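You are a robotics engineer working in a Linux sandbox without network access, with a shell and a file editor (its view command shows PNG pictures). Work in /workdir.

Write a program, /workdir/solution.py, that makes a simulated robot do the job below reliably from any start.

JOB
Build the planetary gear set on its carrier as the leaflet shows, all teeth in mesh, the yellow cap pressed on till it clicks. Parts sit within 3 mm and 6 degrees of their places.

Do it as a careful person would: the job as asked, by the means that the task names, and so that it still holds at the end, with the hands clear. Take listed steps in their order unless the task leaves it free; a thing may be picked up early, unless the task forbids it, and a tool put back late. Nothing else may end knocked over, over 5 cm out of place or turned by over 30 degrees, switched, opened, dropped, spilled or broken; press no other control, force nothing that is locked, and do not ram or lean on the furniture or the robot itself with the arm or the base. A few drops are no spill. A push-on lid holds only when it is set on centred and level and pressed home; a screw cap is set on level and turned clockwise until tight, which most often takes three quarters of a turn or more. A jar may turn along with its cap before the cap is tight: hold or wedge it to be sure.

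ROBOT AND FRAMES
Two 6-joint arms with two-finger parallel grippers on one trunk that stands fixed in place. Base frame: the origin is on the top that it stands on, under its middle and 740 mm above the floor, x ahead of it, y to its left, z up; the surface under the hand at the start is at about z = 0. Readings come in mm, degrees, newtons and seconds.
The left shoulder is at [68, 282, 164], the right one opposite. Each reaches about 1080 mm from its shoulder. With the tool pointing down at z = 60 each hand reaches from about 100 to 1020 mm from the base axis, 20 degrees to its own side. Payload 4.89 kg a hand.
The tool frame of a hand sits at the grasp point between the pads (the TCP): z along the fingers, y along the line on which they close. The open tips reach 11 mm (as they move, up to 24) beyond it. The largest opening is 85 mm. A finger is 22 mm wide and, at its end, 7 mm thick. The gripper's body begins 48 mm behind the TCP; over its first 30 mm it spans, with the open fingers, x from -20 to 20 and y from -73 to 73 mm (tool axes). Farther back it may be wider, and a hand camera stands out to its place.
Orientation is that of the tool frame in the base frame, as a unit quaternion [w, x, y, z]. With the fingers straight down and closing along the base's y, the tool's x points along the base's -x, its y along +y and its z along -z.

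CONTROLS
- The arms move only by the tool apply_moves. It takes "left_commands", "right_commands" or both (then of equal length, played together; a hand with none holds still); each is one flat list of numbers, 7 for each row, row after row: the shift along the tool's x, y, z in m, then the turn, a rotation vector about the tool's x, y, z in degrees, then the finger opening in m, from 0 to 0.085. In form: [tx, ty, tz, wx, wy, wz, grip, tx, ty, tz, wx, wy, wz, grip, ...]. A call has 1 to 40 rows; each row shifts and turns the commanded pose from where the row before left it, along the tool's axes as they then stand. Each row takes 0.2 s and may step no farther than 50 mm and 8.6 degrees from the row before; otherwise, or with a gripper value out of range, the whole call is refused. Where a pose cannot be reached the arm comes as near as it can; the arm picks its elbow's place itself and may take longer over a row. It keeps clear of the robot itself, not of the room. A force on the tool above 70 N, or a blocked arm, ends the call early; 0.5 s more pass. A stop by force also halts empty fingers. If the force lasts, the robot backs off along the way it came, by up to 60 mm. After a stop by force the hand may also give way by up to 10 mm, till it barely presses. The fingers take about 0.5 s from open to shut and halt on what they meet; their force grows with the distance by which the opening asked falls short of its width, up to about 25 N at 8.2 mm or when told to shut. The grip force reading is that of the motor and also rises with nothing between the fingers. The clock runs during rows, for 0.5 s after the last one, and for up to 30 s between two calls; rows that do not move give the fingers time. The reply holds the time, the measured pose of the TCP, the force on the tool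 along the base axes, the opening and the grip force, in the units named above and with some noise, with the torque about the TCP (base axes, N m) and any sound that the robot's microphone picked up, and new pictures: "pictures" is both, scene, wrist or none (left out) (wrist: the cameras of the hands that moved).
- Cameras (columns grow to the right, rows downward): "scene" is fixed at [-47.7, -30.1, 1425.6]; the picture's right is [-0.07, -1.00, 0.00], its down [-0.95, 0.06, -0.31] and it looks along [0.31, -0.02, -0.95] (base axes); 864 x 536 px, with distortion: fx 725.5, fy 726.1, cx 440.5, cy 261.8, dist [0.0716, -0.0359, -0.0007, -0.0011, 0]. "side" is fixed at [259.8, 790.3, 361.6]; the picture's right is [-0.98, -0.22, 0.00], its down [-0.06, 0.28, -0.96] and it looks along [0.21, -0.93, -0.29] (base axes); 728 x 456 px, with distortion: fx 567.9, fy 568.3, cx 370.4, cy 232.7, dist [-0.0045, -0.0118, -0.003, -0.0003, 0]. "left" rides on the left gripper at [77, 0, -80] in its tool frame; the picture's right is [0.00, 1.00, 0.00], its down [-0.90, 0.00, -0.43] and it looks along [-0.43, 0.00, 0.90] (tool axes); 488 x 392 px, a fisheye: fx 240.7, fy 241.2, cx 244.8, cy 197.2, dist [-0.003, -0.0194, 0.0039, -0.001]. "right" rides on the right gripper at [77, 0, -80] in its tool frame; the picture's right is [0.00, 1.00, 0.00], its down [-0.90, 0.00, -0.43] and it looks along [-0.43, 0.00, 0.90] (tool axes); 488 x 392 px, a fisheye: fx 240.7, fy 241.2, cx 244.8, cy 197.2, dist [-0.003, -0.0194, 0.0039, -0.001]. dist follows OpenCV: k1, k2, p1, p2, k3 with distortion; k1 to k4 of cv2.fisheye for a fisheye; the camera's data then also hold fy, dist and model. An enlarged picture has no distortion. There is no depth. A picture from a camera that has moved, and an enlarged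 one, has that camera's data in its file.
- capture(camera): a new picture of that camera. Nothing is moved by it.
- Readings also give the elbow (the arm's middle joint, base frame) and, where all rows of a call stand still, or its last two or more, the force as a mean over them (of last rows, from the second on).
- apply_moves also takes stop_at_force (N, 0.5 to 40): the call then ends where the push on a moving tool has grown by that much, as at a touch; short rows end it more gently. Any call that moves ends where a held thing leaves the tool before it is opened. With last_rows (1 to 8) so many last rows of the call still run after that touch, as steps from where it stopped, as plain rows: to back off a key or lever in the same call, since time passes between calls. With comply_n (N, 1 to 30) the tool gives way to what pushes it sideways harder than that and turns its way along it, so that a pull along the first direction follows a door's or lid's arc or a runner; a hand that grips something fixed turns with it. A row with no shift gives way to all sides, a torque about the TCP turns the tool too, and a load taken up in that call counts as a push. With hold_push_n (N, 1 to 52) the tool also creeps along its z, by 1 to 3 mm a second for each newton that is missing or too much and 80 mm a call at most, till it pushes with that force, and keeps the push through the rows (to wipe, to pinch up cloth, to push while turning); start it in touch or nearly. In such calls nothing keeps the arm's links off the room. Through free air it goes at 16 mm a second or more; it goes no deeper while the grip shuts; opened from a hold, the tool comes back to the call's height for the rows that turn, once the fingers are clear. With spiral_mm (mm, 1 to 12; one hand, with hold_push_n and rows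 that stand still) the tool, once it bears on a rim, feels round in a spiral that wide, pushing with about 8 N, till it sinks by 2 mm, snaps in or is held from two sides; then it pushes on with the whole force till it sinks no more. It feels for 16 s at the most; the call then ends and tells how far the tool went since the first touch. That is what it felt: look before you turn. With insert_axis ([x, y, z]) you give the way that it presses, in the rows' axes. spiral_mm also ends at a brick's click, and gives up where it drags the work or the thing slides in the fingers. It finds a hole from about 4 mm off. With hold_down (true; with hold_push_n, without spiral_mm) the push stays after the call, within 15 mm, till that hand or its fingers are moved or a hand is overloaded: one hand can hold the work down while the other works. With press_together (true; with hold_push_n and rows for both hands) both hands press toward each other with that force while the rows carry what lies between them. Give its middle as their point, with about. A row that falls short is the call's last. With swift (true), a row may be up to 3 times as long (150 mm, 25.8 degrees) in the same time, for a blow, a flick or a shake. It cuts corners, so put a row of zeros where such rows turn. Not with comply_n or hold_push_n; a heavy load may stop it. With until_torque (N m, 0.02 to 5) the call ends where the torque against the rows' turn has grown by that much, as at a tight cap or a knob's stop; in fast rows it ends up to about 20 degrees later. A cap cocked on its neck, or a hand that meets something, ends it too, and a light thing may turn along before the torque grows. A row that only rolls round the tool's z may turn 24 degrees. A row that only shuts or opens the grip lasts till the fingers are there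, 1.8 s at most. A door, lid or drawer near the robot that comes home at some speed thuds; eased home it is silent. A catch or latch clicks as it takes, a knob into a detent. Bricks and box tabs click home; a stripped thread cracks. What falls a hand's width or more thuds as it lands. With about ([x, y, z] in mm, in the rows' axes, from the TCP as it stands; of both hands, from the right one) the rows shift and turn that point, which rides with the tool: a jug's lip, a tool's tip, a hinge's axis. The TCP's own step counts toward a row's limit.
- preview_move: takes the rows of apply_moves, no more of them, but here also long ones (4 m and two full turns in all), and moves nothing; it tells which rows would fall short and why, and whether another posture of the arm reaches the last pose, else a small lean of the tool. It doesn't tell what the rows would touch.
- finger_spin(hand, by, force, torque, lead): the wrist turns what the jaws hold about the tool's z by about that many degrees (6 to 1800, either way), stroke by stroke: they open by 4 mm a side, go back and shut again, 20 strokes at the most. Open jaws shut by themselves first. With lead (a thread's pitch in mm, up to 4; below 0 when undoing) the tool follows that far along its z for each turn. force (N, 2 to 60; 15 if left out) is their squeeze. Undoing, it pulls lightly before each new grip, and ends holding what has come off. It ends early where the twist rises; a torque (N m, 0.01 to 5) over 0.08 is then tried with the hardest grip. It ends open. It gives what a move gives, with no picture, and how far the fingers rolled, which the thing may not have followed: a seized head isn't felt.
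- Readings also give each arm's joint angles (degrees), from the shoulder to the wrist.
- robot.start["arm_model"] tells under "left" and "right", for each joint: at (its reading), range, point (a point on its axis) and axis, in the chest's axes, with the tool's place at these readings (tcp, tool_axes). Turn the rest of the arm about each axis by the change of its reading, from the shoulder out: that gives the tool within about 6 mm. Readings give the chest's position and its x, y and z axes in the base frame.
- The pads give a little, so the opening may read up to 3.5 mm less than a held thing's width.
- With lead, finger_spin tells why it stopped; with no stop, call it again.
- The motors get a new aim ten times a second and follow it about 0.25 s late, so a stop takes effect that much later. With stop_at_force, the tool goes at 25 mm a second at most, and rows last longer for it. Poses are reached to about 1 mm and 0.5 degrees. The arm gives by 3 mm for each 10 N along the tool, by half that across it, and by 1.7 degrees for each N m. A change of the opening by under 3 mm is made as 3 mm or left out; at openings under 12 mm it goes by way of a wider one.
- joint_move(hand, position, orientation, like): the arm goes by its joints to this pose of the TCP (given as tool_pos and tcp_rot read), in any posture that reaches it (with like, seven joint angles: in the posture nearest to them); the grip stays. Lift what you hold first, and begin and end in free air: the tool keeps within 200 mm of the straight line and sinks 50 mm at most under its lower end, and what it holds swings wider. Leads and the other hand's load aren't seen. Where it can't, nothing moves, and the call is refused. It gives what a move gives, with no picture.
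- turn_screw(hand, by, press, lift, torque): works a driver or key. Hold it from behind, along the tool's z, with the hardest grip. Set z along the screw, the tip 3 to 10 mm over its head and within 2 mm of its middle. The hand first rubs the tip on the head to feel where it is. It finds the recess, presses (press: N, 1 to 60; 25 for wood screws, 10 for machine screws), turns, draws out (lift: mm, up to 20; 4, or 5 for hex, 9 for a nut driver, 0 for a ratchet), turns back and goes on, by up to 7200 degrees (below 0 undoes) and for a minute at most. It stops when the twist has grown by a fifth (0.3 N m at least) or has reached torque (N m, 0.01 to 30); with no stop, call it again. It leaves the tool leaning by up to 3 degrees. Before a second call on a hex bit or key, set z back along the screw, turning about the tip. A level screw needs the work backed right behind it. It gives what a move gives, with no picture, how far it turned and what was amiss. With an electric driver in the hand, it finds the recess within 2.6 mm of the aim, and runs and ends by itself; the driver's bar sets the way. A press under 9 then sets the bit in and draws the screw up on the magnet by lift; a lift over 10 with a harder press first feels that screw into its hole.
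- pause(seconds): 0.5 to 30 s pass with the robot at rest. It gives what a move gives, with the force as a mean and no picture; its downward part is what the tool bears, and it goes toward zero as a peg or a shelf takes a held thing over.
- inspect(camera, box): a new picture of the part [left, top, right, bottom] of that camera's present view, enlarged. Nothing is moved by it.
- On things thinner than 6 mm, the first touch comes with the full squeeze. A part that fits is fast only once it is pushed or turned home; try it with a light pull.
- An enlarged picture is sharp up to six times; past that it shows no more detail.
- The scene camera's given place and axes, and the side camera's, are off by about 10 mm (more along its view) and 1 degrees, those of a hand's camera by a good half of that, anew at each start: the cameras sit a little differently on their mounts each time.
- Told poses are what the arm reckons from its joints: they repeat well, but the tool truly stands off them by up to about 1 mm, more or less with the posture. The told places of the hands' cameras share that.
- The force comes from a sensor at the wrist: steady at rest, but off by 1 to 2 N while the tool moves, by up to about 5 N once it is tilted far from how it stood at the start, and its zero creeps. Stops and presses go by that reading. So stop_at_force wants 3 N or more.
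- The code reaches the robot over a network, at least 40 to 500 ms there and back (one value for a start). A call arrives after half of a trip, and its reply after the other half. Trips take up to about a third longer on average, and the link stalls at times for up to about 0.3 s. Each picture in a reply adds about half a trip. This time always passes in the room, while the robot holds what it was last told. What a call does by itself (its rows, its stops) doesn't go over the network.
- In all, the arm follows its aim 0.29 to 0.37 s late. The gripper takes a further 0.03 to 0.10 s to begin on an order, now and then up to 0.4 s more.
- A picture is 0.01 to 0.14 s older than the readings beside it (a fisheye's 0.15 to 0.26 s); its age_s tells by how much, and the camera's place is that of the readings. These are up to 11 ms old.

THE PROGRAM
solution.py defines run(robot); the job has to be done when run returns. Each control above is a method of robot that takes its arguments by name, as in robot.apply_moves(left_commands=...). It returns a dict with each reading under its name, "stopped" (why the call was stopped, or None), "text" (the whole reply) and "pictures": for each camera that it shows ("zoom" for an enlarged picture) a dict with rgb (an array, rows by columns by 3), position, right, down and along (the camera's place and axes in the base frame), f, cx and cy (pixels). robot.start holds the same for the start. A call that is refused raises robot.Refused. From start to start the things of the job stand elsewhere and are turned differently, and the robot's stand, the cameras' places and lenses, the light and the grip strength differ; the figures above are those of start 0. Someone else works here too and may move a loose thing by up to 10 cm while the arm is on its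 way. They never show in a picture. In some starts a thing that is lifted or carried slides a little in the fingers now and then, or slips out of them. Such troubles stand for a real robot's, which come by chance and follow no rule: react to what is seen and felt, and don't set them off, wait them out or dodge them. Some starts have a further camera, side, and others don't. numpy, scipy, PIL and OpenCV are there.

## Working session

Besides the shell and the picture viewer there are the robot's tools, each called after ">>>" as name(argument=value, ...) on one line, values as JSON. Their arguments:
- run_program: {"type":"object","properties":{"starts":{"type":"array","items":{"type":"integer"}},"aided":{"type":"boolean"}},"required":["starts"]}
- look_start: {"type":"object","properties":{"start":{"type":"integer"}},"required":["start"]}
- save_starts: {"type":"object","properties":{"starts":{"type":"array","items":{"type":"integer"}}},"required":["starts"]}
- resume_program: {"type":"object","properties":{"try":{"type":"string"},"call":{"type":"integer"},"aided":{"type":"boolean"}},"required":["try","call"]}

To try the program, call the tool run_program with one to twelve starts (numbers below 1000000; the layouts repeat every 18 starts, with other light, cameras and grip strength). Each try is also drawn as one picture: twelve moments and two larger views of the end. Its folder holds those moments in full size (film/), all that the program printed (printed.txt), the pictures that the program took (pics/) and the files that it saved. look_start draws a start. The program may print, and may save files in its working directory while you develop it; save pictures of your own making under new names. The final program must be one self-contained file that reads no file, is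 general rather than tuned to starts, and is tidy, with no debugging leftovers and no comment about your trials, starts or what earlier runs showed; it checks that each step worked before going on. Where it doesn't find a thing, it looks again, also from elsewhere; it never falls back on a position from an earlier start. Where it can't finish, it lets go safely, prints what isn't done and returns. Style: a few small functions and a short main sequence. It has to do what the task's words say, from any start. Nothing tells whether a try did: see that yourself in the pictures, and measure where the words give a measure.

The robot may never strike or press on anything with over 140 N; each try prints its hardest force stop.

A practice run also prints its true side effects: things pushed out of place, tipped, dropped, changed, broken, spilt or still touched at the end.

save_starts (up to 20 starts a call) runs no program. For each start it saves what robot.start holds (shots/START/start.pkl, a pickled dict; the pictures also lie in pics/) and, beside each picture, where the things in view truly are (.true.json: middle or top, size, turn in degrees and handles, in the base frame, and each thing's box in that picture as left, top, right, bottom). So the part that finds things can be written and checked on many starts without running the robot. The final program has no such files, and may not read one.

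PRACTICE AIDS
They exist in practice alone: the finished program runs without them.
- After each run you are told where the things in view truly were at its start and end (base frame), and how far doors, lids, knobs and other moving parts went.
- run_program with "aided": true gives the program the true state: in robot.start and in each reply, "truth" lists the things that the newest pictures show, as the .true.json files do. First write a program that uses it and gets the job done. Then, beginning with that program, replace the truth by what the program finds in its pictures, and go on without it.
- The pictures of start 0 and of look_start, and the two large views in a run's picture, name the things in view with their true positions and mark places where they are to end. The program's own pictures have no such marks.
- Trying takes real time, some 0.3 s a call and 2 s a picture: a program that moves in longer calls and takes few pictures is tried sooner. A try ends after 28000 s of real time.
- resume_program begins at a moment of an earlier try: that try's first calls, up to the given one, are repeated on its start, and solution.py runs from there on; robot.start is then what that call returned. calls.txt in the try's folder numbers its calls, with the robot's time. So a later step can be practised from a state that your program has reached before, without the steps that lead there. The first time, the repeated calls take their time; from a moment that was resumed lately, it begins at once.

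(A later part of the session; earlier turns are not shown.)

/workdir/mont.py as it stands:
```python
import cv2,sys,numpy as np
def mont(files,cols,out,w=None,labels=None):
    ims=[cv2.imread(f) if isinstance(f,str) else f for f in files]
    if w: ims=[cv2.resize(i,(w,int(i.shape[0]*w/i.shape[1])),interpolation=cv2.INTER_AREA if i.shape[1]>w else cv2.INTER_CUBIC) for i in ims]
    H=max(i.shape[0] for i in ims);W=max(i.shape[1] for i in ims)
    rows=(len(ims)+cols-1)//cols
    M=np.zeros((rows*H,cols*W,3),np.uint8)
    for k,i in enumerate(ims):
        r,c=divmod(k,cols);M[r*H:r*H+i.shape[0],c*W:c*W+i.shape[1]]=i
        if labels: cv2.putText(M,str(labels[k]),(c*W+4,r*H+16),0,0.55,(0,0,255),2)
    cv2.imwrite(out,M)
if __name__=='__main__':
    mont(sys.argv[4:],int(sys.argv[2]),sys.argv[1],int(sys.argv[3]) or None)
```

View /workdir/v/a.png

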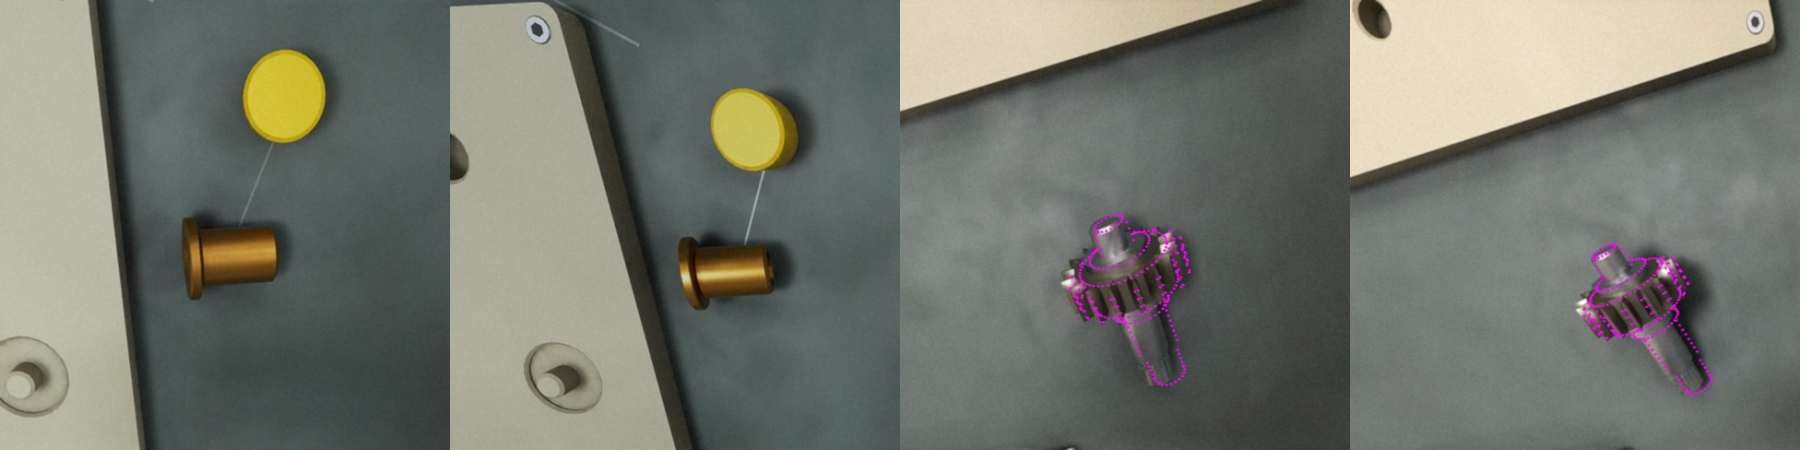

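```bash
cd /workdir && for d in runs/01[4-7]_*; do awk '/^STEP 8/{p=1} /^STEP 9/{p=0} p' $d/log.txt | grep -m2 'open 1[01]\.\|open 9\.\|^held' -h | head -1 | sed 's/.* F /F /; s/  */ /g' | tr '\n' ' '; awk '/^STEP 8/{p=1} /^STEP 9/{p=0} p' $d/log.txt | grep -m1 '^held' | sed 's/  */ /g' | tr '\n' ' '; echo $d; done | grep held; echo; sed -n '337,342p;396,402p' runs/017_start15/log.txt | sed 's/  */ /g' | cut -c1-200; sed -n '727,729p;769,771p;781,784p' runs/017_start15/log.txt | sed 's/  */ /g' | cut -c1-130; cd runs/017_start15; python3 ../../mont.py ../../v/a.png 6 310 $(ls p*_cap.jpg | sed -n '1p;4,7p') $(ls p*study.jpg | sed -n '13,14p') $(ls p*held.jpg | tail -1) $(ls p*study.jpg | tail -2)  $(ls p*held.jpg | sed -n '9,10p')
```

```text
F [ 0. -0.1 0.9] M [-0.01, 0.02, -0.06] open 10.8 33.8  held 0.42 moved [ 0.14 -0.65 1.66] turned [-1.49 0.04 -0.16] runs/014_start5
F [-0.4 -0.1 0.4] M [0.07, -0.07, 0.03] open 10.4 34.9  held 0.40 moved [ 0.47 -0.31 1.98] turned [-1.33 0.17 -0.26] runs/014_start6
F [ 0.8 -0.2 0.5] M [-0.02, 0.08, 0.02] open 10.8 23.9  held 0.43 moved [0.29 1.31 3.66] turned [-2.68 0.95 0.24] runs/015_start0
F [ 1.1 -0.2 0.6] M [0.03, 0.17, -0.06] open 10.7 43.2  held 0.54 moved [ 0.4 -0.48 0.49] turned [-0.83 0.27 0.06] runs/015_start13
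F [-1. 0.4 0.8] M [-0.02, -0.07, -0.04] open 10.9 38.6  held 0.39 moved [-0.13 -0.26 4.12] turned [-0.93 1.74 -0.11] runs/015_start19
F [-0.8 -0.8 0.7] M [-0.07, -0.12, 0.06] open 10.8 25.3  held 0.23 moved [0.05 0.63 5.44] turned [-7.25 -2.66 -0.98] runs/015_start4
F [ 0.4 -0.3 3.4] M [0.01, 0.03, 0.0] open 10.5 31.8  held 0.44 moved [-0.97 0.49 3.2 ] turned [-0.76 0.2 0.33] runs/015_start9
F [ 0.3 0.6 -0.4] M [-0.12, -0.04, 0.05] open 10.3 36.7  held 0.37 moved [-0.6 -0.27 1.11] turned [-0.51 0.17 0.5 ] runs/016_start16
F [0.6 0.3 1.1] M [0.02, -0.02, -0.06] open 10.9 21.1  held 0.31 moved [-0.13 1.49 12.54] turned [-10.28 0.08 -0.37] runs/017_start15
F [-1.4 -0.2 0. ] M [0.09, -0.06, 0.03] open 10.4 24.5  held 0.26 moved [-0.42 -1.01 10.46] turned [-1.19 -0.22 -2.21] runs/017_start4

 preview right hand would fall short: row 2 (row 2: the arm would meet the robot's body; short by 4.0 mm and 0.0 degrees; no clear posture reaches the last pose from here; it does with the tool turned
 r t546 [ 310.4 -378.1 52.1] miss [ 0.12 0.46 -0.05 -0.26 0.01 -0.26] F [ 0.1 -0.6 0.6] M [0.11, 0.02, -0.01] open 18.3 0.0 
 r t548 [ 310.5 -378.3 28.6] miss [ 0.22 0.26 -0.05 -0.2 0.11 -0.26] F [ 0.2 -0.7 1.2] M [0.13, 0.06, -0.02] open 18.3 0.1 
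 r t550 [ 310.7 -378.3 28.7] miss [0.42 0.26 0.05 0.31 0.1 0.25] F [0.6 0.3 1.1] M [0.02, -0.02, -0.06] open 10.9 21.1 
 r t552 [ 310.8 -378. 48.9] miss [ 0.1 0.3 0.2 0.15 -0.21 -0. ] F [ 0.6 -0.6 -3.5] M [0.24, -0.11, -0.03] open 11.7 20.3 
 r t554 [ 312.5 -356.6 127.3] miss [ -26.97 -400.03 40.32 0.13 0.35 -93.26] F [-0.4 -0.4 0.5] M [0.09, -0.05, -0.01] open 0.0 15.8 stopped in row 4 (right hand): the held thing left the tool; the comm
 r t622 [ 293.4 -333.2 28.6] miss [ 0.43 -0.21 -0.07 -0.46 0.05 0.2 ] F [ 0.8 -0.5 0.2] M [0.08, 0.12, -0.01] open 18.7 0.1 
 r t624 [ 293.1 -332.9 28.6] miss [ 0.13 0.09 -0.07 -0.34 0.04 0.2 ] F [ 0.1 -0.7 1.2] M [0.14, 0.12, 0.0] open 10.9 20.7 
 r t626 [ 293.3 -332.8 48.5] miss [ 0.2 0.1 -0.1 0.46 -0.05 0. ] F [ 0.2 -0.2 -3.2] M [0.29, -0.01, -0.02] open 10.9 20.8 
 r t630 [339.2 44.8 86. ] miss [-0.59 0.91 -0.96 -0.33 0.35 0.18] F [-0.1 -0.2 -2.9] M [0.21, 0.14, 0.01] open 12.1 20.5 
held 0.31 moved [-0.13 1.49 12.54] turned [-10.28 0.08 -0.37]
 shot p068_held [('ring gear', [383.0, 2.0, 54.0], 10)]
 r t634 [335.2 42.2 147.8] miss [ 3.6 2.15 59.85 3.26 3.92 -3.71] F [ 0. -0.1 0.3] M [0.04, 0.03, 0.0] open 0.0 17.7 stopped in row 4 (right hand): the held thing left the tool; the commanded pose is 
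 l t1065 [367.7 334.2 108.9] miss [ 0.51 0.11 -0.54 -0.24 0.08 0. ] F [ 1.1 -0.3 -1.5] M [0.06, 0.18, -0.02] open 84.6 0.1 
seen 0.09 [366.46 396.54 -0.06] tilt 0.4 yaw 0.1
 shot p119_cap 
 l t1133 [230.7 29.4 126. ] miss [ 0.2 -0.59 0.59 0.35 -0.21 0.2 ] F [ 1.2 -1.1 0.1] M [0.17, 0.12, -0.11] open 85.0 0.0 
seen 0.00 [228.67 49.32 9.66] tilt 89.9 yaw -159.9
 shot p126_cap 
PLAN cap [228.66 65.77 9.65] tilt 89.1 yaw -90.3 | left [228.77 36.81 22.83] tilt 57.1 yaw -89.8 
 l t1152 [229. -71.9 93.3] miss [-0.19 0.41 -0.19 -0.07 -0.25 -0.26] F [ 2.3 0. -0.7] M [0.06, 0.23, 0.29] open 85.0 0.0 
seen 0.26 [228.82 66.83 8.99] tilt 89.4 yaw -90.4
 shot p130_cap 
```

View /workdir/v/a.png

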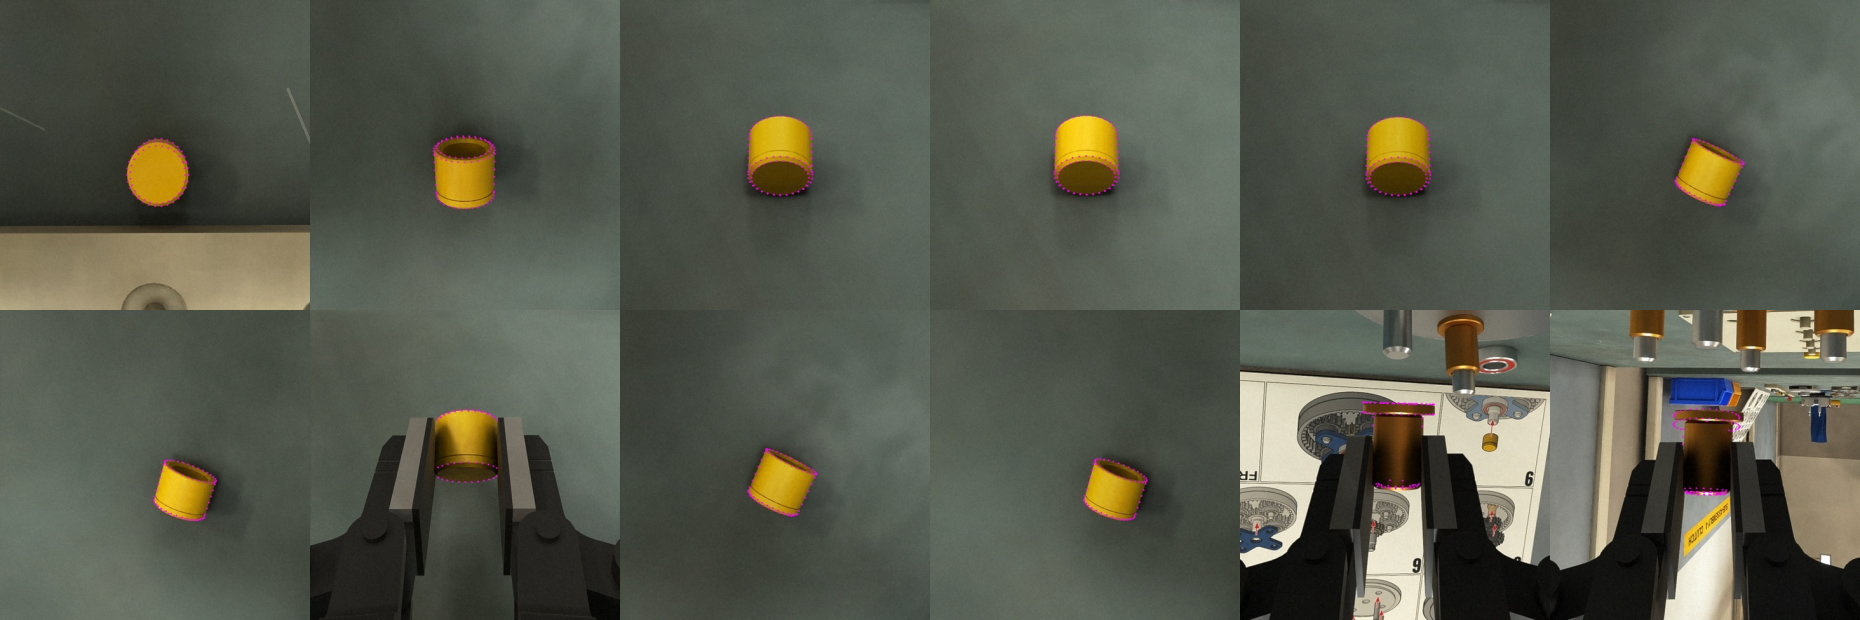

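```bash
cd /workdir && wc -l src/* dev/* && cat mk.sh && cat src/a_geometry* src/b_shapes*
```

```text
    66 src/a_geometry.py
   159 src/b_shapes.py
   301 src/c_vision.py
   173 src/d_arm.py
    73 src/e_plan.py
   232 src/f_cell.py
   339 src/g_task.py
     0 dev/ax_bearing.pkl
     0 dev/ax_bush.pkl
     0 dev/ax_cap.pkl
     0 dev/ax_pin.pkl
     0 dev/ax_planet.pkl
     0 dev/ax_sun.pkl
     0 dev/d0_left.pkl
     1 dev/d0_right.pkl
     0 dev/d_left.pkl
     0 dev/d_right.pkl
    30 dev/e1.py
    33 dev/e2.py
    30 dev/e3.py
    28 dev/e4.py
    22 dev/e5.py
     4 dev/ed.py
    75 dev/head.py
    48 dev/lib0.py
    61 dev/lib1.py
    36 dev/m1.py
    29 dev/m2.py
    37 dev/m3.py
    32 dev/m4.py
    16 dev/m5.py
    24 dev/o.py
    19 dev/o1.py
    10 dev/o2.py
    16 dev/o3.py
    34 dev/o4.py
     7 dev/o5.py
    15 dev/o6.py
     3 dev/rep.sh
    17 dev/t.py
    17 dev/t1.py
    14 dev/t2.py
    24 dev/t3.py
    19 dev/t4.py
    19 dev/t5.py
    36 dev/vis0.py
   114 dev/x1.py
   125 dev/x2.py
  2338 total
#!/bin/bash
# dev build: mk.sh extra files...
cd /workdir; cat src/[a-z]_*.py dev/head.py "$@" > solution.py; python3 -m py_compile solution.py
"""Builds the planetary gear set of the leaflet on its carrier.

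Every part is found by fitting a model of its edges to the pictures, is measured again in the
fingers, lowered into its place by feel and then checked. Lengths are in mm, angles in degrees,
and a pose is a 4 x 4 matrix in the base frame.
"""
import heapq
import itertools
import re
from functools import cached_property

import cv2
import numpy as np
from numpy.linalg import inv, norm
from scipy.optimize import least_squares
from scipy.spatial.distance import cdist
from scipy.spatial.transform import Rotation

X, Y, Z = np.eye(3)


# ---------------------------------------------------------------- poses

def shift(x=0.0, y=0.0, z=0.0):
    pose = np.eye(4)
    pose[:3, 3] = x, y, z
    return pose


def turn(axis, degrees=1.0):
    pose = np.eye(4)
    pose[:3, :3] = Rotation.from_rotvec(np.multiply(axis, degrees), degrees=True).as_matrix()
    return pose


def carry(pose, points):
    return points @ pose[:3, :3].T + pose[:3, 3]


def spin_of(pose):
    return Rotation.from_matrix(pose[:3, :3]).as_rotvec(degrees=True)


def tilt_of(pose):
    return np.degrees(np.arccos(np.clip(pose[2, 2], -1, 1)))


def bearing_of(vector):
    return np.degrees(np.arctan2(vector[1], vector[0]))


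def wrap(angle, period=360.0):
    return (angle + period / 2) % period - period / 2


def nudge(pose, step):
    """The pose, shifted by step[:3] and turned about its own origin by step[3:] (outer axes)."""
    return shift(*pose[:3, 3] + step[:3]) @ turn(step[3:]) @ shift(*-pose[:3, 3]) @ pose


def upright(pose):
    """The pose with its tilt taken out."""
    axis = np.cross(pose[:3, 2], Z)
    return nudge(pose, np.r_[0, 0, 0, axis / (norm(axis) + 1e-12) * tilt_of(pose)])


# ---------------------------------------------------------------- models of the things

SIGHT_STEPS = np.geomspace(0.7, 90, 22)
# Colours: the range of the hue, and the least saturation.
ORANGE, YELLOW, RED = (15, 58, 0.4), (44, 68, 0.4), (-22, 16, 0.27)
BLUE, PALE_BLUE, GAUDY = (200, 238, 0.34), (200, 238, 0.2), (0, 360, 0.62)


def circle(r, z, x=0.0, y=0.0):
    """Edge points of a circle, as rows of place and direction."""
    a = np.linspace(0, 2 * np.pi, int(np.clip(3 * r, 20, 96)), endpoint=False)
    return np.c_[x + r * np.cos(a), y + r * np.sin(a), z + 0 * a, -np.sin(a), np.cos(a), 0 * a]


def line(*corners, step=2.5):
    """Edge points along straight lines from corner to corner."""
    rows = []
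    for a, b in zip(np.array(corners[:-1], float), np.array(corners[1:], float)):
        count = max(1, round(norm(b - a) / step))
        points = a + np.outer(np.arange(count) + 0.5, (b - a) / count)
        rows.append(np.hstack([points, 0 * points + (b - a) / norm(b - a)]))
    return np.vstack(rows)


def around(count, *edges):
    """The edges, repeated evenly round the z axis."""
    rows = np.vstack(edges)
    turns = [turn(Z, 360 * k / count) for k in range(count)]
    return np.vstack([np.c_[carry(t, rows[:, :3]), carry(t, rows[:, 3:])] for t in turns])


def toothing(count, root, tip, low, high):
    """What shows of a gear's teeth: their ends from below, their tips from the side, their ridges from above."""
    ends = [((root, 1.8, low), (tip, 0.7, low)), ((tip, 0.6, low + 1), (tip, 0.6, high - 1)), ((root, 0.6, high), (tip, 0.25, high))]
    return [around(count, *[line(*np.array(pair) * (1, s, 1), step=step) for s in (-1, 1)])
            for pair, step in zip(ends, (1.3, 3, 1.3))]


def grid(corner, one, other, step):
    """Points all over the parallelogram that two sides span from a corner."""
    a, b = (np.linspace(0, 1, int(norm(side) / step) + 2) for side in (one, other))
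    return (corner + a[:, None, None] * one + b[:, None] * other).reshape(-1, 3)


class Shape:
    """A thing in its own frame, with z along its axis and the origin in its foot.

    drums: (bore radius, outer radius, from z, to z) of the round bodies that it consists of
    edges: what a camera sees of it, besides the drums' outlines and its teeth
    body: further points of its surface
    hue, paint: the range of its colour, and points at which that shows
    grips: (width, z to which the fingers may reach, z of the free end) of the stretches by which it may be taken
    wall: how far from the axis these lie
    side: the tilt of the axis when it lies on its side
    period: the turn about its axis after which it looks the same, None for a round thing
    """

    def __init__(self, name, drums, edges, teeth=(), body=(), hue=None, paint=None, grips=(), wall=0, side=None, period=None):
        self.name, self.drums, self.edges, self.teeth = name, drums, np.vstack(edges), teeth
        self.hue, self.paint, self.grips, self.wall, self.side, self.period = hue, paint, grips, wall, side, period
        walls = [circle(r, z) for _, r, low, high in drums for z in np.linspace(low, high, int((high - low) / 4) + 2)]
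        self.skin = np.vstack([rows[:, :3] for rows in (self.edges, *teeth, *walls, *body)])
        self.height = self.edges[:, 2].max()
        self.middle = Z * self.height / 2
        self.size = norm((self.skin if drums else self.edges[:, :3]) - self.middle, axis=1).max()

    def teeth_from(self, eye):
        return self.teeth[np.digitize((eye[2] - self.teeth[1][:, 2].mean()) / (norm(eye[:2]) + 1e-9), (-0.75, 0.75))]

    def seen_from(self, eye, teeth):
        """The edge points that an eye at this place in the thing's frame can see."""
        rows = [self.edges] + ([self.teeth_from(eye)] if teeth and self.teeth else [])
        for _, r, low, high in self.drums:
            if norm(eye[:2]) > max(2 * r, abs(eye[2]) / 4) and high - low > 4:
                for side in (-1, 1):
                    a = np.arctan2(eye[1], eye[0]) + side * np.arccos(r / norm(eye[:2]))
                    rows.append(line(*[(r * np.cos(a), r * np.sin(a), z) for z in (low, high)]))
        rows = np.vstack(rows)
        return rows[~self.hides(rows[:, :3], eye)]

    def hides(self, points, eye):
        """Which of the points lie behind the thing's body."""
        rays = (eye - points) / norm(eye - points, axis=1, keepdims=True)
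        x, y, z = points.T[:, None] + rays.T[:, None] * SIGHT_STEPS[:, None]
        r, hidden = np.sqrt(x * x + y * y), np.zeros(z.shape, bool)
        for bore, outer, low, high in self.drums:
            hidden |= (r > 1.02 * bore) & (r < outer - 0.15) & (z > low + 0.1) & (z < high - 0.1)
        return hidden.any(axis=0)


PITCH = 40
WALL = grid((195, -900, 0), 1800 * Y, 700 * Z, 30)  # behind the foot of the leaflet
PIN_HOLES = [(62, y) for y in (-81, -27, 27, 81)]
SLOPE = np.array([0.53, 0, 0.85])
HALF_ARM = [(17.5, 15, 6), (44, 12.6, 6), (49.5, 10, 6), (52, 4.5, 6)]

CARRIER = Shape('carrier', [(7.25, 57.1, 30, 34), (0, 68, 6, 30)],
                [circle(7.25, 34), circle(57.1, 34), circle(67.2, 30),
                 around(4, circle(6.15, 34, PITCH), circle(4.7, 6.7, 63, 63), line((70, -66, 6), (70, 66, 6), step=8))],
                body=[grid((-70, -70, 6), 140 * X, 140 * Y, 6), *[circle(r, 34) for r in range(12, 57, 6)]],
                hue=PALE_BLUE, paint=around(4, line((54, 66, 6), (66, 54, 6))), period=90)
BOARD = Shape('board', [],
              [line((102, 113, 12), (-102, 113, 12), (-102, -113, 12), (102, -113, 12), (102, 113, 12), step=5),
               circle(7, 12, -68, 69), *[circle(12.3, 12, 0, y) for _, y in PIN_HOLES], *[circle(5.7, 12, *xy) for xy in PIN_HOLES]],
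              body=[grid((-102, -113, 12), 204 * X, 226 * Y, 4), *[circle(4, 21, 0, y) for _, y in PIN_HOLES]])
LEAFLET = Shape('leaflet', [], [line(210 * Y + 60 * SLOPE, 210 * Y, -210 * Y, -210 * Y + 60 * SLOPE, step=3)],
                body=[grid(-220 * Y, 440 * Y, 305 * SLOPE, 9), *[grid(220 * s * Y, 305 * SLOPE, 30 * X, 12) for s in (-1, 1)],
                      *[grid(220 * s * Y, 190 * X, 5 * Z, 12) for s in (-1, 1)]])
PIN = Shape('pin', [(0, 5, 1.3, 44.7)], [circle(3.7, 46), circle(5, 44.7), circle(3.7, 0), circle(5, 1.3)],
            grips=[(10, 21.5, 45)], side=90)
BUSH = Shape('bush', [(5.3, 11, 0, 3), (5.3, 7.6, 3, 23.6)],
             [circle(5.3, 24.5), circle(6.7, 24.5), circle(7.6, 23.6), circle(11, 3), circle(11, 0), circle(5.6, 0)],
             hue=ORANGE, paint=np.vstack([circle(9.3, 1.5), circle(6.5, 22)]),
             grips=[(15.2, 3.5, 23.6), (22, 18.5, 0)], side=99)
RING = Shape('ring gear', [(63.1, 68.2, 0, 17)], [circle(68.2, 17), circle(63.1, 17), circle(68.2, 0)],
             teeth=toothing(48, 62.6, 58.4, 0, 17), grips=[(10.5, 3.8, 17)], wall=63, period=7.5)
PLANET = Shape('planet gear', [(7.85, 16.8, 0, 14), (7.85, 13, 14, 21)],
               [circle(9, 22), circle(7.85, 21), circle(12.5, 22), circle(13, 14), circle(16.8, 14),
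                circle(16.8, 0), circle(9, 0)], teeth=toothing(16, 17.3, 21.9, 0, 14),
               grips=[(26, 14, 21.5), (43, -4, 13), (43, 18, 0)], side=90, period=22.5)
SUN = Shape('sun gear', [(0, 6, 1, 10), (0, 11.4, 10, 13), (0, 16.8, 13, 27), (0, 11, 27, 34), (0, 8.3, 34, 57), (0, 7, 57, 71)],
            [circle(7, 71), circle(11, 34), circle(11, 27), circle(16.8, 27), circle(16.8, 13), circle(11.4, 10), circle(5.2, 0)],
            teeth=toothing(16, 17.3, 21.9, 13, 27),
            grips=[(16.6, 37.3, 57)], side=109, period=22.5)
PLATE = Shape('carrier plate', [],
              [circle(9.9, 6), around(4, circle(6.4, 6, PITCH), line(*HALF_ARM, *[(x, -y, z) for x, y, z in HALF_ARM[::-1]]))],
              body=[around(4, line((0, 0, 0), (50, 0, 0)))], hue=BLUE, paint=around(4, line((13, 0, 6), (31, 0, 6))),
              grips=[(59.5, -0.5, 6)], period=90)
BEARING = Shape('bearing', [(8.5, 17.5, 0.6, 9.4)],
                [circle(9.1, 10), circle(16.8, 10), circle(10.9, 9.8), circle(15.1, 9.8), circle(17.5, 0.6)],
                hue=RED, paint=circle(13, 9.8), grips=[(35, -0.5, 10)])
CAP = Shape('cap', [(0, 10.1, 0, 16.1)], [circle(9, 17), circle(10.1, 16.1), circle(10.1, 0)],
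            hue=YELLOW, paint=circle(2.5, 15), grips=[(20.2, 1.3, 16), (20.2, 16, 0)], side=90)

# The leaflet's steps: the part, its place on the carrier, and how high over that it first meets the others.
ON_PINS = [(PITCH, 0), (0, PITCH), (-PITCH, 0), (0, -PITCH)]
STEPS = [*[(PIN, shift(x, y, 23), 11) for x, y in ON_PINS], *[(BUSH, shift(x, y, 34), 35) for x, y in ON_PINS],
         (RING, shift(z=30), 8), *[(PLANET, shift(x, y, 37), 32) for x, y in ON_PINS], (SUN, shift(z=24), 14),
         (PLATE, shift(z=59), 37), (BEARING, shift(z=65), 31), (CAP, shift(z=82.5), 14)]


class Thing:
    """A thing of the job, where it was last seen, and the score that it takes to recognise it there."""

    def __init__(self, shape, pose, least=None):
        self.shape, self.pose, self.least = shape, pose, least or (0.47 if shape in (PIN, RING) else 0.62)

    @property
    def middle(self):
        return carry(self.pose, self.shape.middle)

    @property
    def skin(self):
        return carry(self.pose, self.shape.skin)

    def hides(self, points, eye):
        return self.shape.hides(carry(inv(self.pose), points), carry(inv(self.pose), eye))
```

```bash
cd /workdir && cat src/c_vision*
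```

```text
# ---------------------------------------------------------------- pictures

NARROW, WIDE = (1.5, 1, 0.6, 0.4, 0.4), (3, 2, 1.5, 1, 0.6, 0.4, 0.4)


class View:
    """A picture without distortion, the pose of the camera that took it, and what may screen things in it."""

    def __init__(self, rgb, pose, f, centre, screens=()):
        self.rgb, self.pose, self.f, self.centre, self.screens = rgb, pose, f, np.array(centre, float), screens

    @property
    def eye(self):
        return self.pose[:3, 3]

    @cached_property
    def tone(self):
        return blur(15.8 * np.sqrt(self.rgb + 4.0), 0.8)

    @cached_property
    def flow(self):
        """The direction of the edges as a doubled angle: of length 1 on an edge, 0 off it. Colour counts more than shade."""
        vivid = self.tone + 4 * blur(self.tone - self.tone.mean(axis=2, keepdims=True), 1)
        dx, dy = (cv2.Scharr(vivid, -1, k, 1 - k, scale=1 / 32) for k in (1, 0))
        tensor = blur(np.dstack([(dx * dx - dy * dy).sum(2), (2 * dx * dy).sum(2), (dx * dx + dy * dy).sum(2)]), 0.7)
        return tensor[..., :2] / (tensor[..., 2:] + 22)

    def project(self, points):
        local = (points - self.eye) @ self.pose[:3, :3]
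        return self.centre + self.f * local[..., :2] / np.maximum(local[..., 2:], 1)

    def scale(self, point):
        """Pixels per mm at a point."""
        return self.f / ((point - self.eye) @ self.pose[:3, 2])

    def ground(self, pixels, z):
        rays = np.insert((pixels - self.centre) / self.f, 2, 1, axis=-1) @ self.pose[:3, :3].T
        return self.eye + rays * (z - self.eye[2]) / np.minimum(rays[..., 2:], -0.05)

    def shows(self, pixels):
        return ((pixels > 2) & (pixels < np.array(self.rgb.shape[1::-1]) - 3)).all(axis=-1)

    def overhead(self, place, reach, scale):
        """The square round a place as a camera looking straight down from the same spot would show it."""
        size = int(2 * reach * scale)
        flat = View(None, shift(*self.eye) @ turn(X, 180), scale * (self.eye[2] - place[2]), (0, 0), self.screens)
        flat.centre = size / 2 - flat.project(place)
        pixels = self.project(flat.ground(np.mgrid[:size, :size].T, place[2])).astype(np.float32)
        excess = self.f / norm(place - self.eye) / scale
        rgb = cv2.GaussianBlur(self.rgb, (0, 0), 0.4 * excess) if excess > 1.3 else self.rgb
        flat.rgb = cv2.remap(rgb, pixels, None, cv2.INTER_LINEAR, borderMode=cv2.BORDER_REPLICATE)
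        outside = ~self.shows(pixels)
        flat.flow[outside], flat.rgb[outside] = 0, 0
        return flat

    def plan(self, scale):
        """The whole picture as from straight above."""
        corners = self.ground(np.array([(0, 0), (0, 1), (1, 0), (1, 1)]) * self.rgb.shape[1::-1], 0)
        return self.overhead((corners.min(axis=0) + corners.max(axis=0)) / 2, min(np.ptp(corners, axis=0).max() / 2, 330), scale)

    def bare(self, things):
        """Which pixels show the bench or a flat top, and nothing else of these things."""
        mask = np.zeros(self.rgb.shape[:2], np.uint8)
        for thing in things:
            pixels = self.project(carry(thing.pose, thing.shape.edges[:, :3]) if thing.shape in (BOARD, CARRIER) else thing.skin)
            mask[tuple(pixels[self.shows(pixels)].astype(int).T[::-1])] = 1
        return (cv2.dilate(mask, cv2.getStructuringElement(cv2.MORPH_ELLIPSE, (15, 15))) == 0) & self.rgb.any(axis=2)

    def outline(self, shape, pose, teeth=False):
        """The visible edge points of a thing at a pose: in its own frame, as pixels, and their normals."""
        rows = shape.seen_from(carry(inv(pose), self.eye), teeth)
        for screen in self.screens:
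            hidden = screen.hides(carry(pose, rows[:, :3]), self.eye)
            rows = rows[~hidden] if (~hidden).sum() > 20 else rows
        return (rows[:, :3], *self.trace(rows, pose))

    def trace(self, rows, pose):
        pixels = self.project(carry(pose, rows[:, :3]))
        along = self.project(carry(pose, rows[:, :3] + 0.1 * rows[:, 3:])) - pixels
        return pixels, along[:, ::-1] * (-1, 1) / (norm(along, axis=1, keepdims=True) + 1e-9)

    def agreement(self, pixels, normals):
        """For each edge point, how well the picture's edges there run the same way, from -1 to 1."""
        flow = cv2.remap(self.flow, pixels[None].astype(np.float32), None, cv2.INTER_LINEAR)[0]
        return (flow * doubled(normals)).sum(axis=1)

    def nearest_edges(self, pixels, normals, reach):
        """The picture's edge across from each point, within reach pixels, and whether there is one."""
        steps = np.arange(-reach - 1, reach + 1.1, 0.5)
        probes = (pixels[:, None] + steps[:, None] * normals[:, None]).astype(np.float32)
        tones = cv2.remap(self.tone, probes, None, cv2.INTER_CUBIC, borderMode=cv2.BORDER_REPLICATE)
        slope = norm(tones[:, 2:] - tones[:, :-2], axis=2)
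        before, here, after, steps = slope[:, :-2], slope[:, 1:-1], slope[:, 2:], steps[2:-2]
        peak = (((here >= after) & (here > before)) * np.minimum(here, 20) * np.exp(-1.4 * (steps / reach) ** 2)).argmax(1)
        before, here, after = (v[np.arange(len(peak)), peak] for v in (before, here, after))
        offset = steps[peak] + np.clip(0.25 * (before - after) / np.minimum(before - 2 * here + after, -1e-6), -0.5, 0.5)
        edges = pixels + offset[:, None] * normals
        return edges, self.shows(pixels) & (here >= np.maximum(before, after)) & (self.agreement(edges, normals) > 0.2)


def camera_pose(picture):
    pose = shift(*picture['position'])
    pose[:3, :3] = Rotation.from_matrix(np.transpose([picture[k] for k in ('right', 'down', 'along')])).as_matrix()
    return pose


def enlarge(robot, camera, box, mount, screens):
    picture = robot.inspect(camera=camera, box=[int(v) for v in box])['pictures']['zoom']
    return View(picture['rgb'], camera_pose(picture) @ mount, picture['f'], (picture['cx'], picture['cy']), screens)


def blur(image, width):
    return cv2.GaussianBlur(image.astype(np.float32), (0, 0), width)


def peaks(cue, spacing, least):
    """The pixels at which a map has its local maxima."""
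    return np.argwhere((cue == cv2.dilate(cue, np.ones((int(spacing), int(spacing))))) & (cue > least))[:, ::-1]


def tinted(rgb, hue):
    h, s, v = cv2.split(cv2.cvtColor(rgb.astype(np.float32), cv2.COLOR_RGB2HSV))
    return (((h - hue[0]) % 360 < hue[1] - hue[0]) & (s > hue[2]) & (v > 40)).astype(np.float32)


def doubled(normals):
    return np.c_[normals[:, 0] ** 2 - normals[:, 1] ** 2, 2 * normals[:, 0] * normals[:, 1]]


def prevailing(normals):
    """Which edge points run in the prevailing direction rather than across it."""
    return doubled(normals) @ doubled(normals).mean(axis=0) > 0


def balanced(along, across, share):
    """A score from what the edges of both directions add to it; both have to be there, so that a scratch won't do."""
    return (along + across + np.minimum(along / (share + 1e-3), across / (1 - share + 1e-3))).astype(np.float32) / 2


def slide(view, shape, pose, reach):
    """Slides the thing's outline over the picture by up to reach; gives the best score and its pose."""
    scale = view.scale(carry(pose, shape.middle))
    _, pixels, normals = view.outline(shape, pose, teeth=scale > 1)
    margin, cells = int(reach * scale), np.round(pixels).astype(int)
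    corner, size = cells.min(axis=0), np.ptp(cells, axis=0) + 1
    templates, along = np.zeros((2, size[1], size[0], 2), np.float32), prevailing(normals)
    np.add.at(templates, (1 - along, *(cells - corner).T[::-1]), doubled(normals) / len(cells))
    window = cv2.warpAffine(view.flow, np.c_[np.eye(2), margin - corner], tuple(size + 2 * margin), flags=cv2.INTER_NEAREST)
    peak = cv2.minMaxLoc(balanced(*[cv2.matchTemplate(window, t, cv2.TM_CCORR) for t in templates], along.mean()))
    return peak[1], shift(*view.pose[:3, :2] @ (np.array(peak[3]) - margin) / scale) @ pose


def phase(views, shape, pose):
    """The pose of a gear, turned about its axis till its teeth lie on those in the pictures."""
    poses = [pose @ turn(Z, shape.period * k / 30) for k in range(-15, 15)]
    pairs = [(view, shape.teeth_from(carry(inv(pose), view.eye))) for view in views]
    return max(poses, key=lambda p: sum(view.agreement(*view.trace(teeth, p)).sum() for view, teeth in pairs))


def fit(views, shape, pose, freedom, reaches):
    """Draws the thing's edges onto those in the pictures; gives a score from 0 to 1 and the pose.

    freedom is how far the pose may be off: three shifts, then three turns, along the outer axes.
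    """
    total, probe = np.zeros(6), 0.01
    for count, reach in enumerate(reaches):
        teeth = bool(shape.teeth) and count > 1
        if teeth and count == 2:
            pose = phase(views, shape, pose)
        slopes, errors = [np.diag(1 / np.array(freedom, float))], [-total / freedom]
        for view in views:
            points, pixels, normals = view.outline(shape, pose, teeth)
            scale = view.f / norm(pose[:3, 3] - view.eye)
            span = max(reach * scale, 1.2)
            edges, found = view.nearest_edges(pixels, normals, span)
            error = ((edges - pixels) * normals).sum(axis=1)
            weight = found / np.sqrt(1 + (3 * error / span) ** 2) / (0.5 * scale)
            moved = [view.project(carry(nudge(pose, probe * step), points)) - pixels for step in np.eye(6)]
            slopes.append((np.array(moved) * normals).sum(axis=2).T / probe * weight[:, None])
            errors.append(error * weight)
        step = np.linalg.lstsq(np.vstack(slopes), np.concatenate(errors), rcond=None)[0]
        pose, total = nudge(pose, step), total + step
    return np.mean([support(view, shape, pose) for view in views]), pose


def support(view, shape, pose):
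    """How well a picture bears out a pose, from 0 to 1."""
    _, pixels, normals = view.outline(shape, pose, teeth=True)
    agreement, along = view.agreement(pixels, normals) / len(pixels), prevailing(normals)
    return balanced(agreement[along].sum(), agreement[~along].sum(), along.mean())


def standing(shape, place):
    """The poses in which a thing could stand upright at a place."""
    if shape in (BOARD, LEAFLET):
        yaws = np.arange(-20, 21, 1.25)
    else:
        yaws = np.arange(0, shape.period, min(shape.period / 3, 4)) if shape.period else [0]
    return [shift(*place) @ turn(Z, yaw) for yaw in yaws]


def tint(view, shape, pose):
    """How much of the thing's colour there is where it would show, from 0 to 1."""
    if not shape.hue:
        return 1.0
    pixels = view.project(carry(pose, shape.paint[:, :3])).astype(np.float32)
    return min(1.0, 2 * tinted(cv2.remap(view.rgb, pixels[None], None, cv2.INTER_LINEAR), shape.hue).mean())


def spots(flat, shape):
    """The pixels of an overhead picture round which its colour or its edges hint at this kind of thing."""
    if shape.size > 60:
        return np.array(list(itertools.product((0.3, 0.7), repeat=2))) * len(flat.rgb)
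    width = 0.45 * min(shape.size, 50 if shape.hue else 22) * flat.f / flat.eye[2]
    if shape.hue:
        return peaks(blur(tinted(flat.rgb, shape.hue), width), 2 * width, 0.04)
    return peaks(blur(norm(flat.flow, axis=2), width) - 0.8 * norm(blur(flat.flow, width), axis=2), 2 * width, 0.04)


def patches(view, hue, things):
    """(score, place) of whatever stands out from the bench, by this colour or else by its edges, and is none of the things."""
    flat = view.plan(1)
    bare = flat.bare(things)
    if hue:
        odd, busy = bare * tinted(flat.rgb, hue), 0.7
    else:
        odd = bare * np.clip(norm(flat.tone - cv2.medianBlur(flat.tone.astype(np.uint8), 81), axis=2) / 20 - 0.4, 0, 1)
        flow = flat.flow * bare[..., None]
        busy = np.maximum(blur(norm(flow, axis=2), 8) - 0.6 * norm(blur(flow, 8), axis=2), 0)
    cue = np.sqrt(blur(odd, 8) * busy) * (1 - 2.5 * blur(odd, 60))
    return [(cue[y, x], flat.ground(np.array([x, y]), 12)) for x, y in peaks(cue, 35, 0.12)]


def bins(view, things):
    """The places on the bench that are taken by something large and brightly coloured, other than the things."""
    flat = view.plan(1)
    taken = blur(flat.bare(things) * tinted(flat.rgb, GAUDY), 20) > 0.3
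    return flat.ground(10 * np.argwhere(taken[::10, ::10])[:, ::-1], 0)


def best(results):
    return max(results, key=lambda result: result[0])


def guess(flat, shape, poses, reach):
    """The best of some poses, each slid over an overhead picture: its score and where it came to lie."""
    _, pose = best(slide(flat, shape, pose, reach) for pose in poses)
    score, pose = slide(flat, shape, pose, 5 + reach / 10)
    return score * tint(flat, shape, pose), pose


def sightings(view, shape, levels=None):
    """(score, shape, pose) of all that resembles an upright thing in a picture; levels(place) tells what it could stand on."""
    scale = np.clip(50 / shape.size, 0.35, 1.4)
    flat = view.plan(scale)
    for pixel in spots(flat, shape):
        for level in [0] if shape.size > 60 else [0, 10] if shape is PLATE else levels(flat.ground(pixel, shape.height / 2)):
            poses = standing(shape, flat.ground(pixel, level + shape.height / 2) - shape.middle)
            score, pose = guess(flat, shape, poses, len(flat.rgb) / scale / 4 if shape.size > 60 else 20)
            yield score, shape, pose


def refind(views, shape, pose, reach, freedom):
    """Score and pose of a thing that lies as thought, but up to reach aside and at any turn about its axis."""
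    flat = views[0].overhead(carry(pose, shape.middle), shape.size + reach + 10, np.clip(70 / shape.size, 1.1, 2))
    yaws = np.arange(-0.5, 0.5, min(1 / 3, 3 / shape.period)) * shape.period if shape.period else [0]
    _, pose = guess(flat, shape, [pose @ turn(Z, yaw) for yaw in yaws], reach)
    score, pose = fit(views, shape, pose, freedom, WIDE if shape.size > 60 else NARROW)
    return score * max(tint(view, shape, pose) for view in views), pose


def crossing(eyes, points):
    """The place nearest to the lines from each eye through its point, and how far it is from them."""
    rays = [(point - eye) / norm(point - eye) for eye, point in zip(eyes, points)]
    across = [np.eye(3) - np.outer(ray, ray) for ray in rays]
    place = np.linalg.solve(sum(across) + 1e-6 * np.eye(3), sum(a @ p for a, p in zip(across, points)) + 1e-6 * points[0])
    return place, max(norm(a @ (place - p)) for a, p in zip(across, points))


def any_way(views, shape, place, levels):
    """(score, pose) of the likeliest ways in which a thing lies or leans near a place, from two pictures."""
    def narrow(poses, scale, reach, count):
        flats, found = [view.overhead(place, shape.size + 50, np.clip(scale / shape.size, 0.5, 1.8)) for view in views], []
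        for pose in poses:
            scores, slid = zip(*[slide(flat, shape, pose, reach) for flat in flats])
            middle, miss = crossing([view.eye for view in views], [carry(p, shape.middle) for p in slid])
            pose = shift(*np.clip(middle - carry(pose, shape.middle), -40, 40)) @ pose
            depth = max(0, -carry(pose, shape.skin)[:, 2].min() - 5)
            found.append((np.mean(scores) * tint(flats[0], shape, pose) - 0.02 * miss - 0.005 * depth, pose))
        return [pose for _, pose in heapq.nlargest(count, found, key=lambda f: f[0])]

    poses = []
    for tilt in np.arange(0, 181 if shape in (BUSH, PLANET, SUN, CAP) else 91 if shape in (PIN, BEARING) else 37, 12):
        for yaw in np.linspace(0, 360, int(30 * np.sin(np.radians(tilt))) + 1, endpoint=False):
            for roll in range(0, 90, 8) if shape is PLATE else (0,):
                pose = turn(Z, yaw) @ turn(Y, tilt) @ turn(Z, roll) @ shift(*-shape.middle)
                poses += [shift(*place[:2], level - carry(pose, shape.skin)[:, 2].min()) @ pose for level in levels]
    swings = [shift(*shape.middle) @ turn((x, y, 0)) @ shift(*-shape.middle) for x in (-4, 0, 4) for y in (-4, 0, 4)]
    poses = narrow([pose @ swing for pose in narrow(poses, 28, 35, 20) for swing in swings], 60, 6, 10)
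    found = [fit(views, shape, pose, (5, 5, 5, 10, 10, 10), WIDE) for pose in poses]
    return [(score * max(tint(view, shape, pose) for view in views), pose) for score, pose in found]
```

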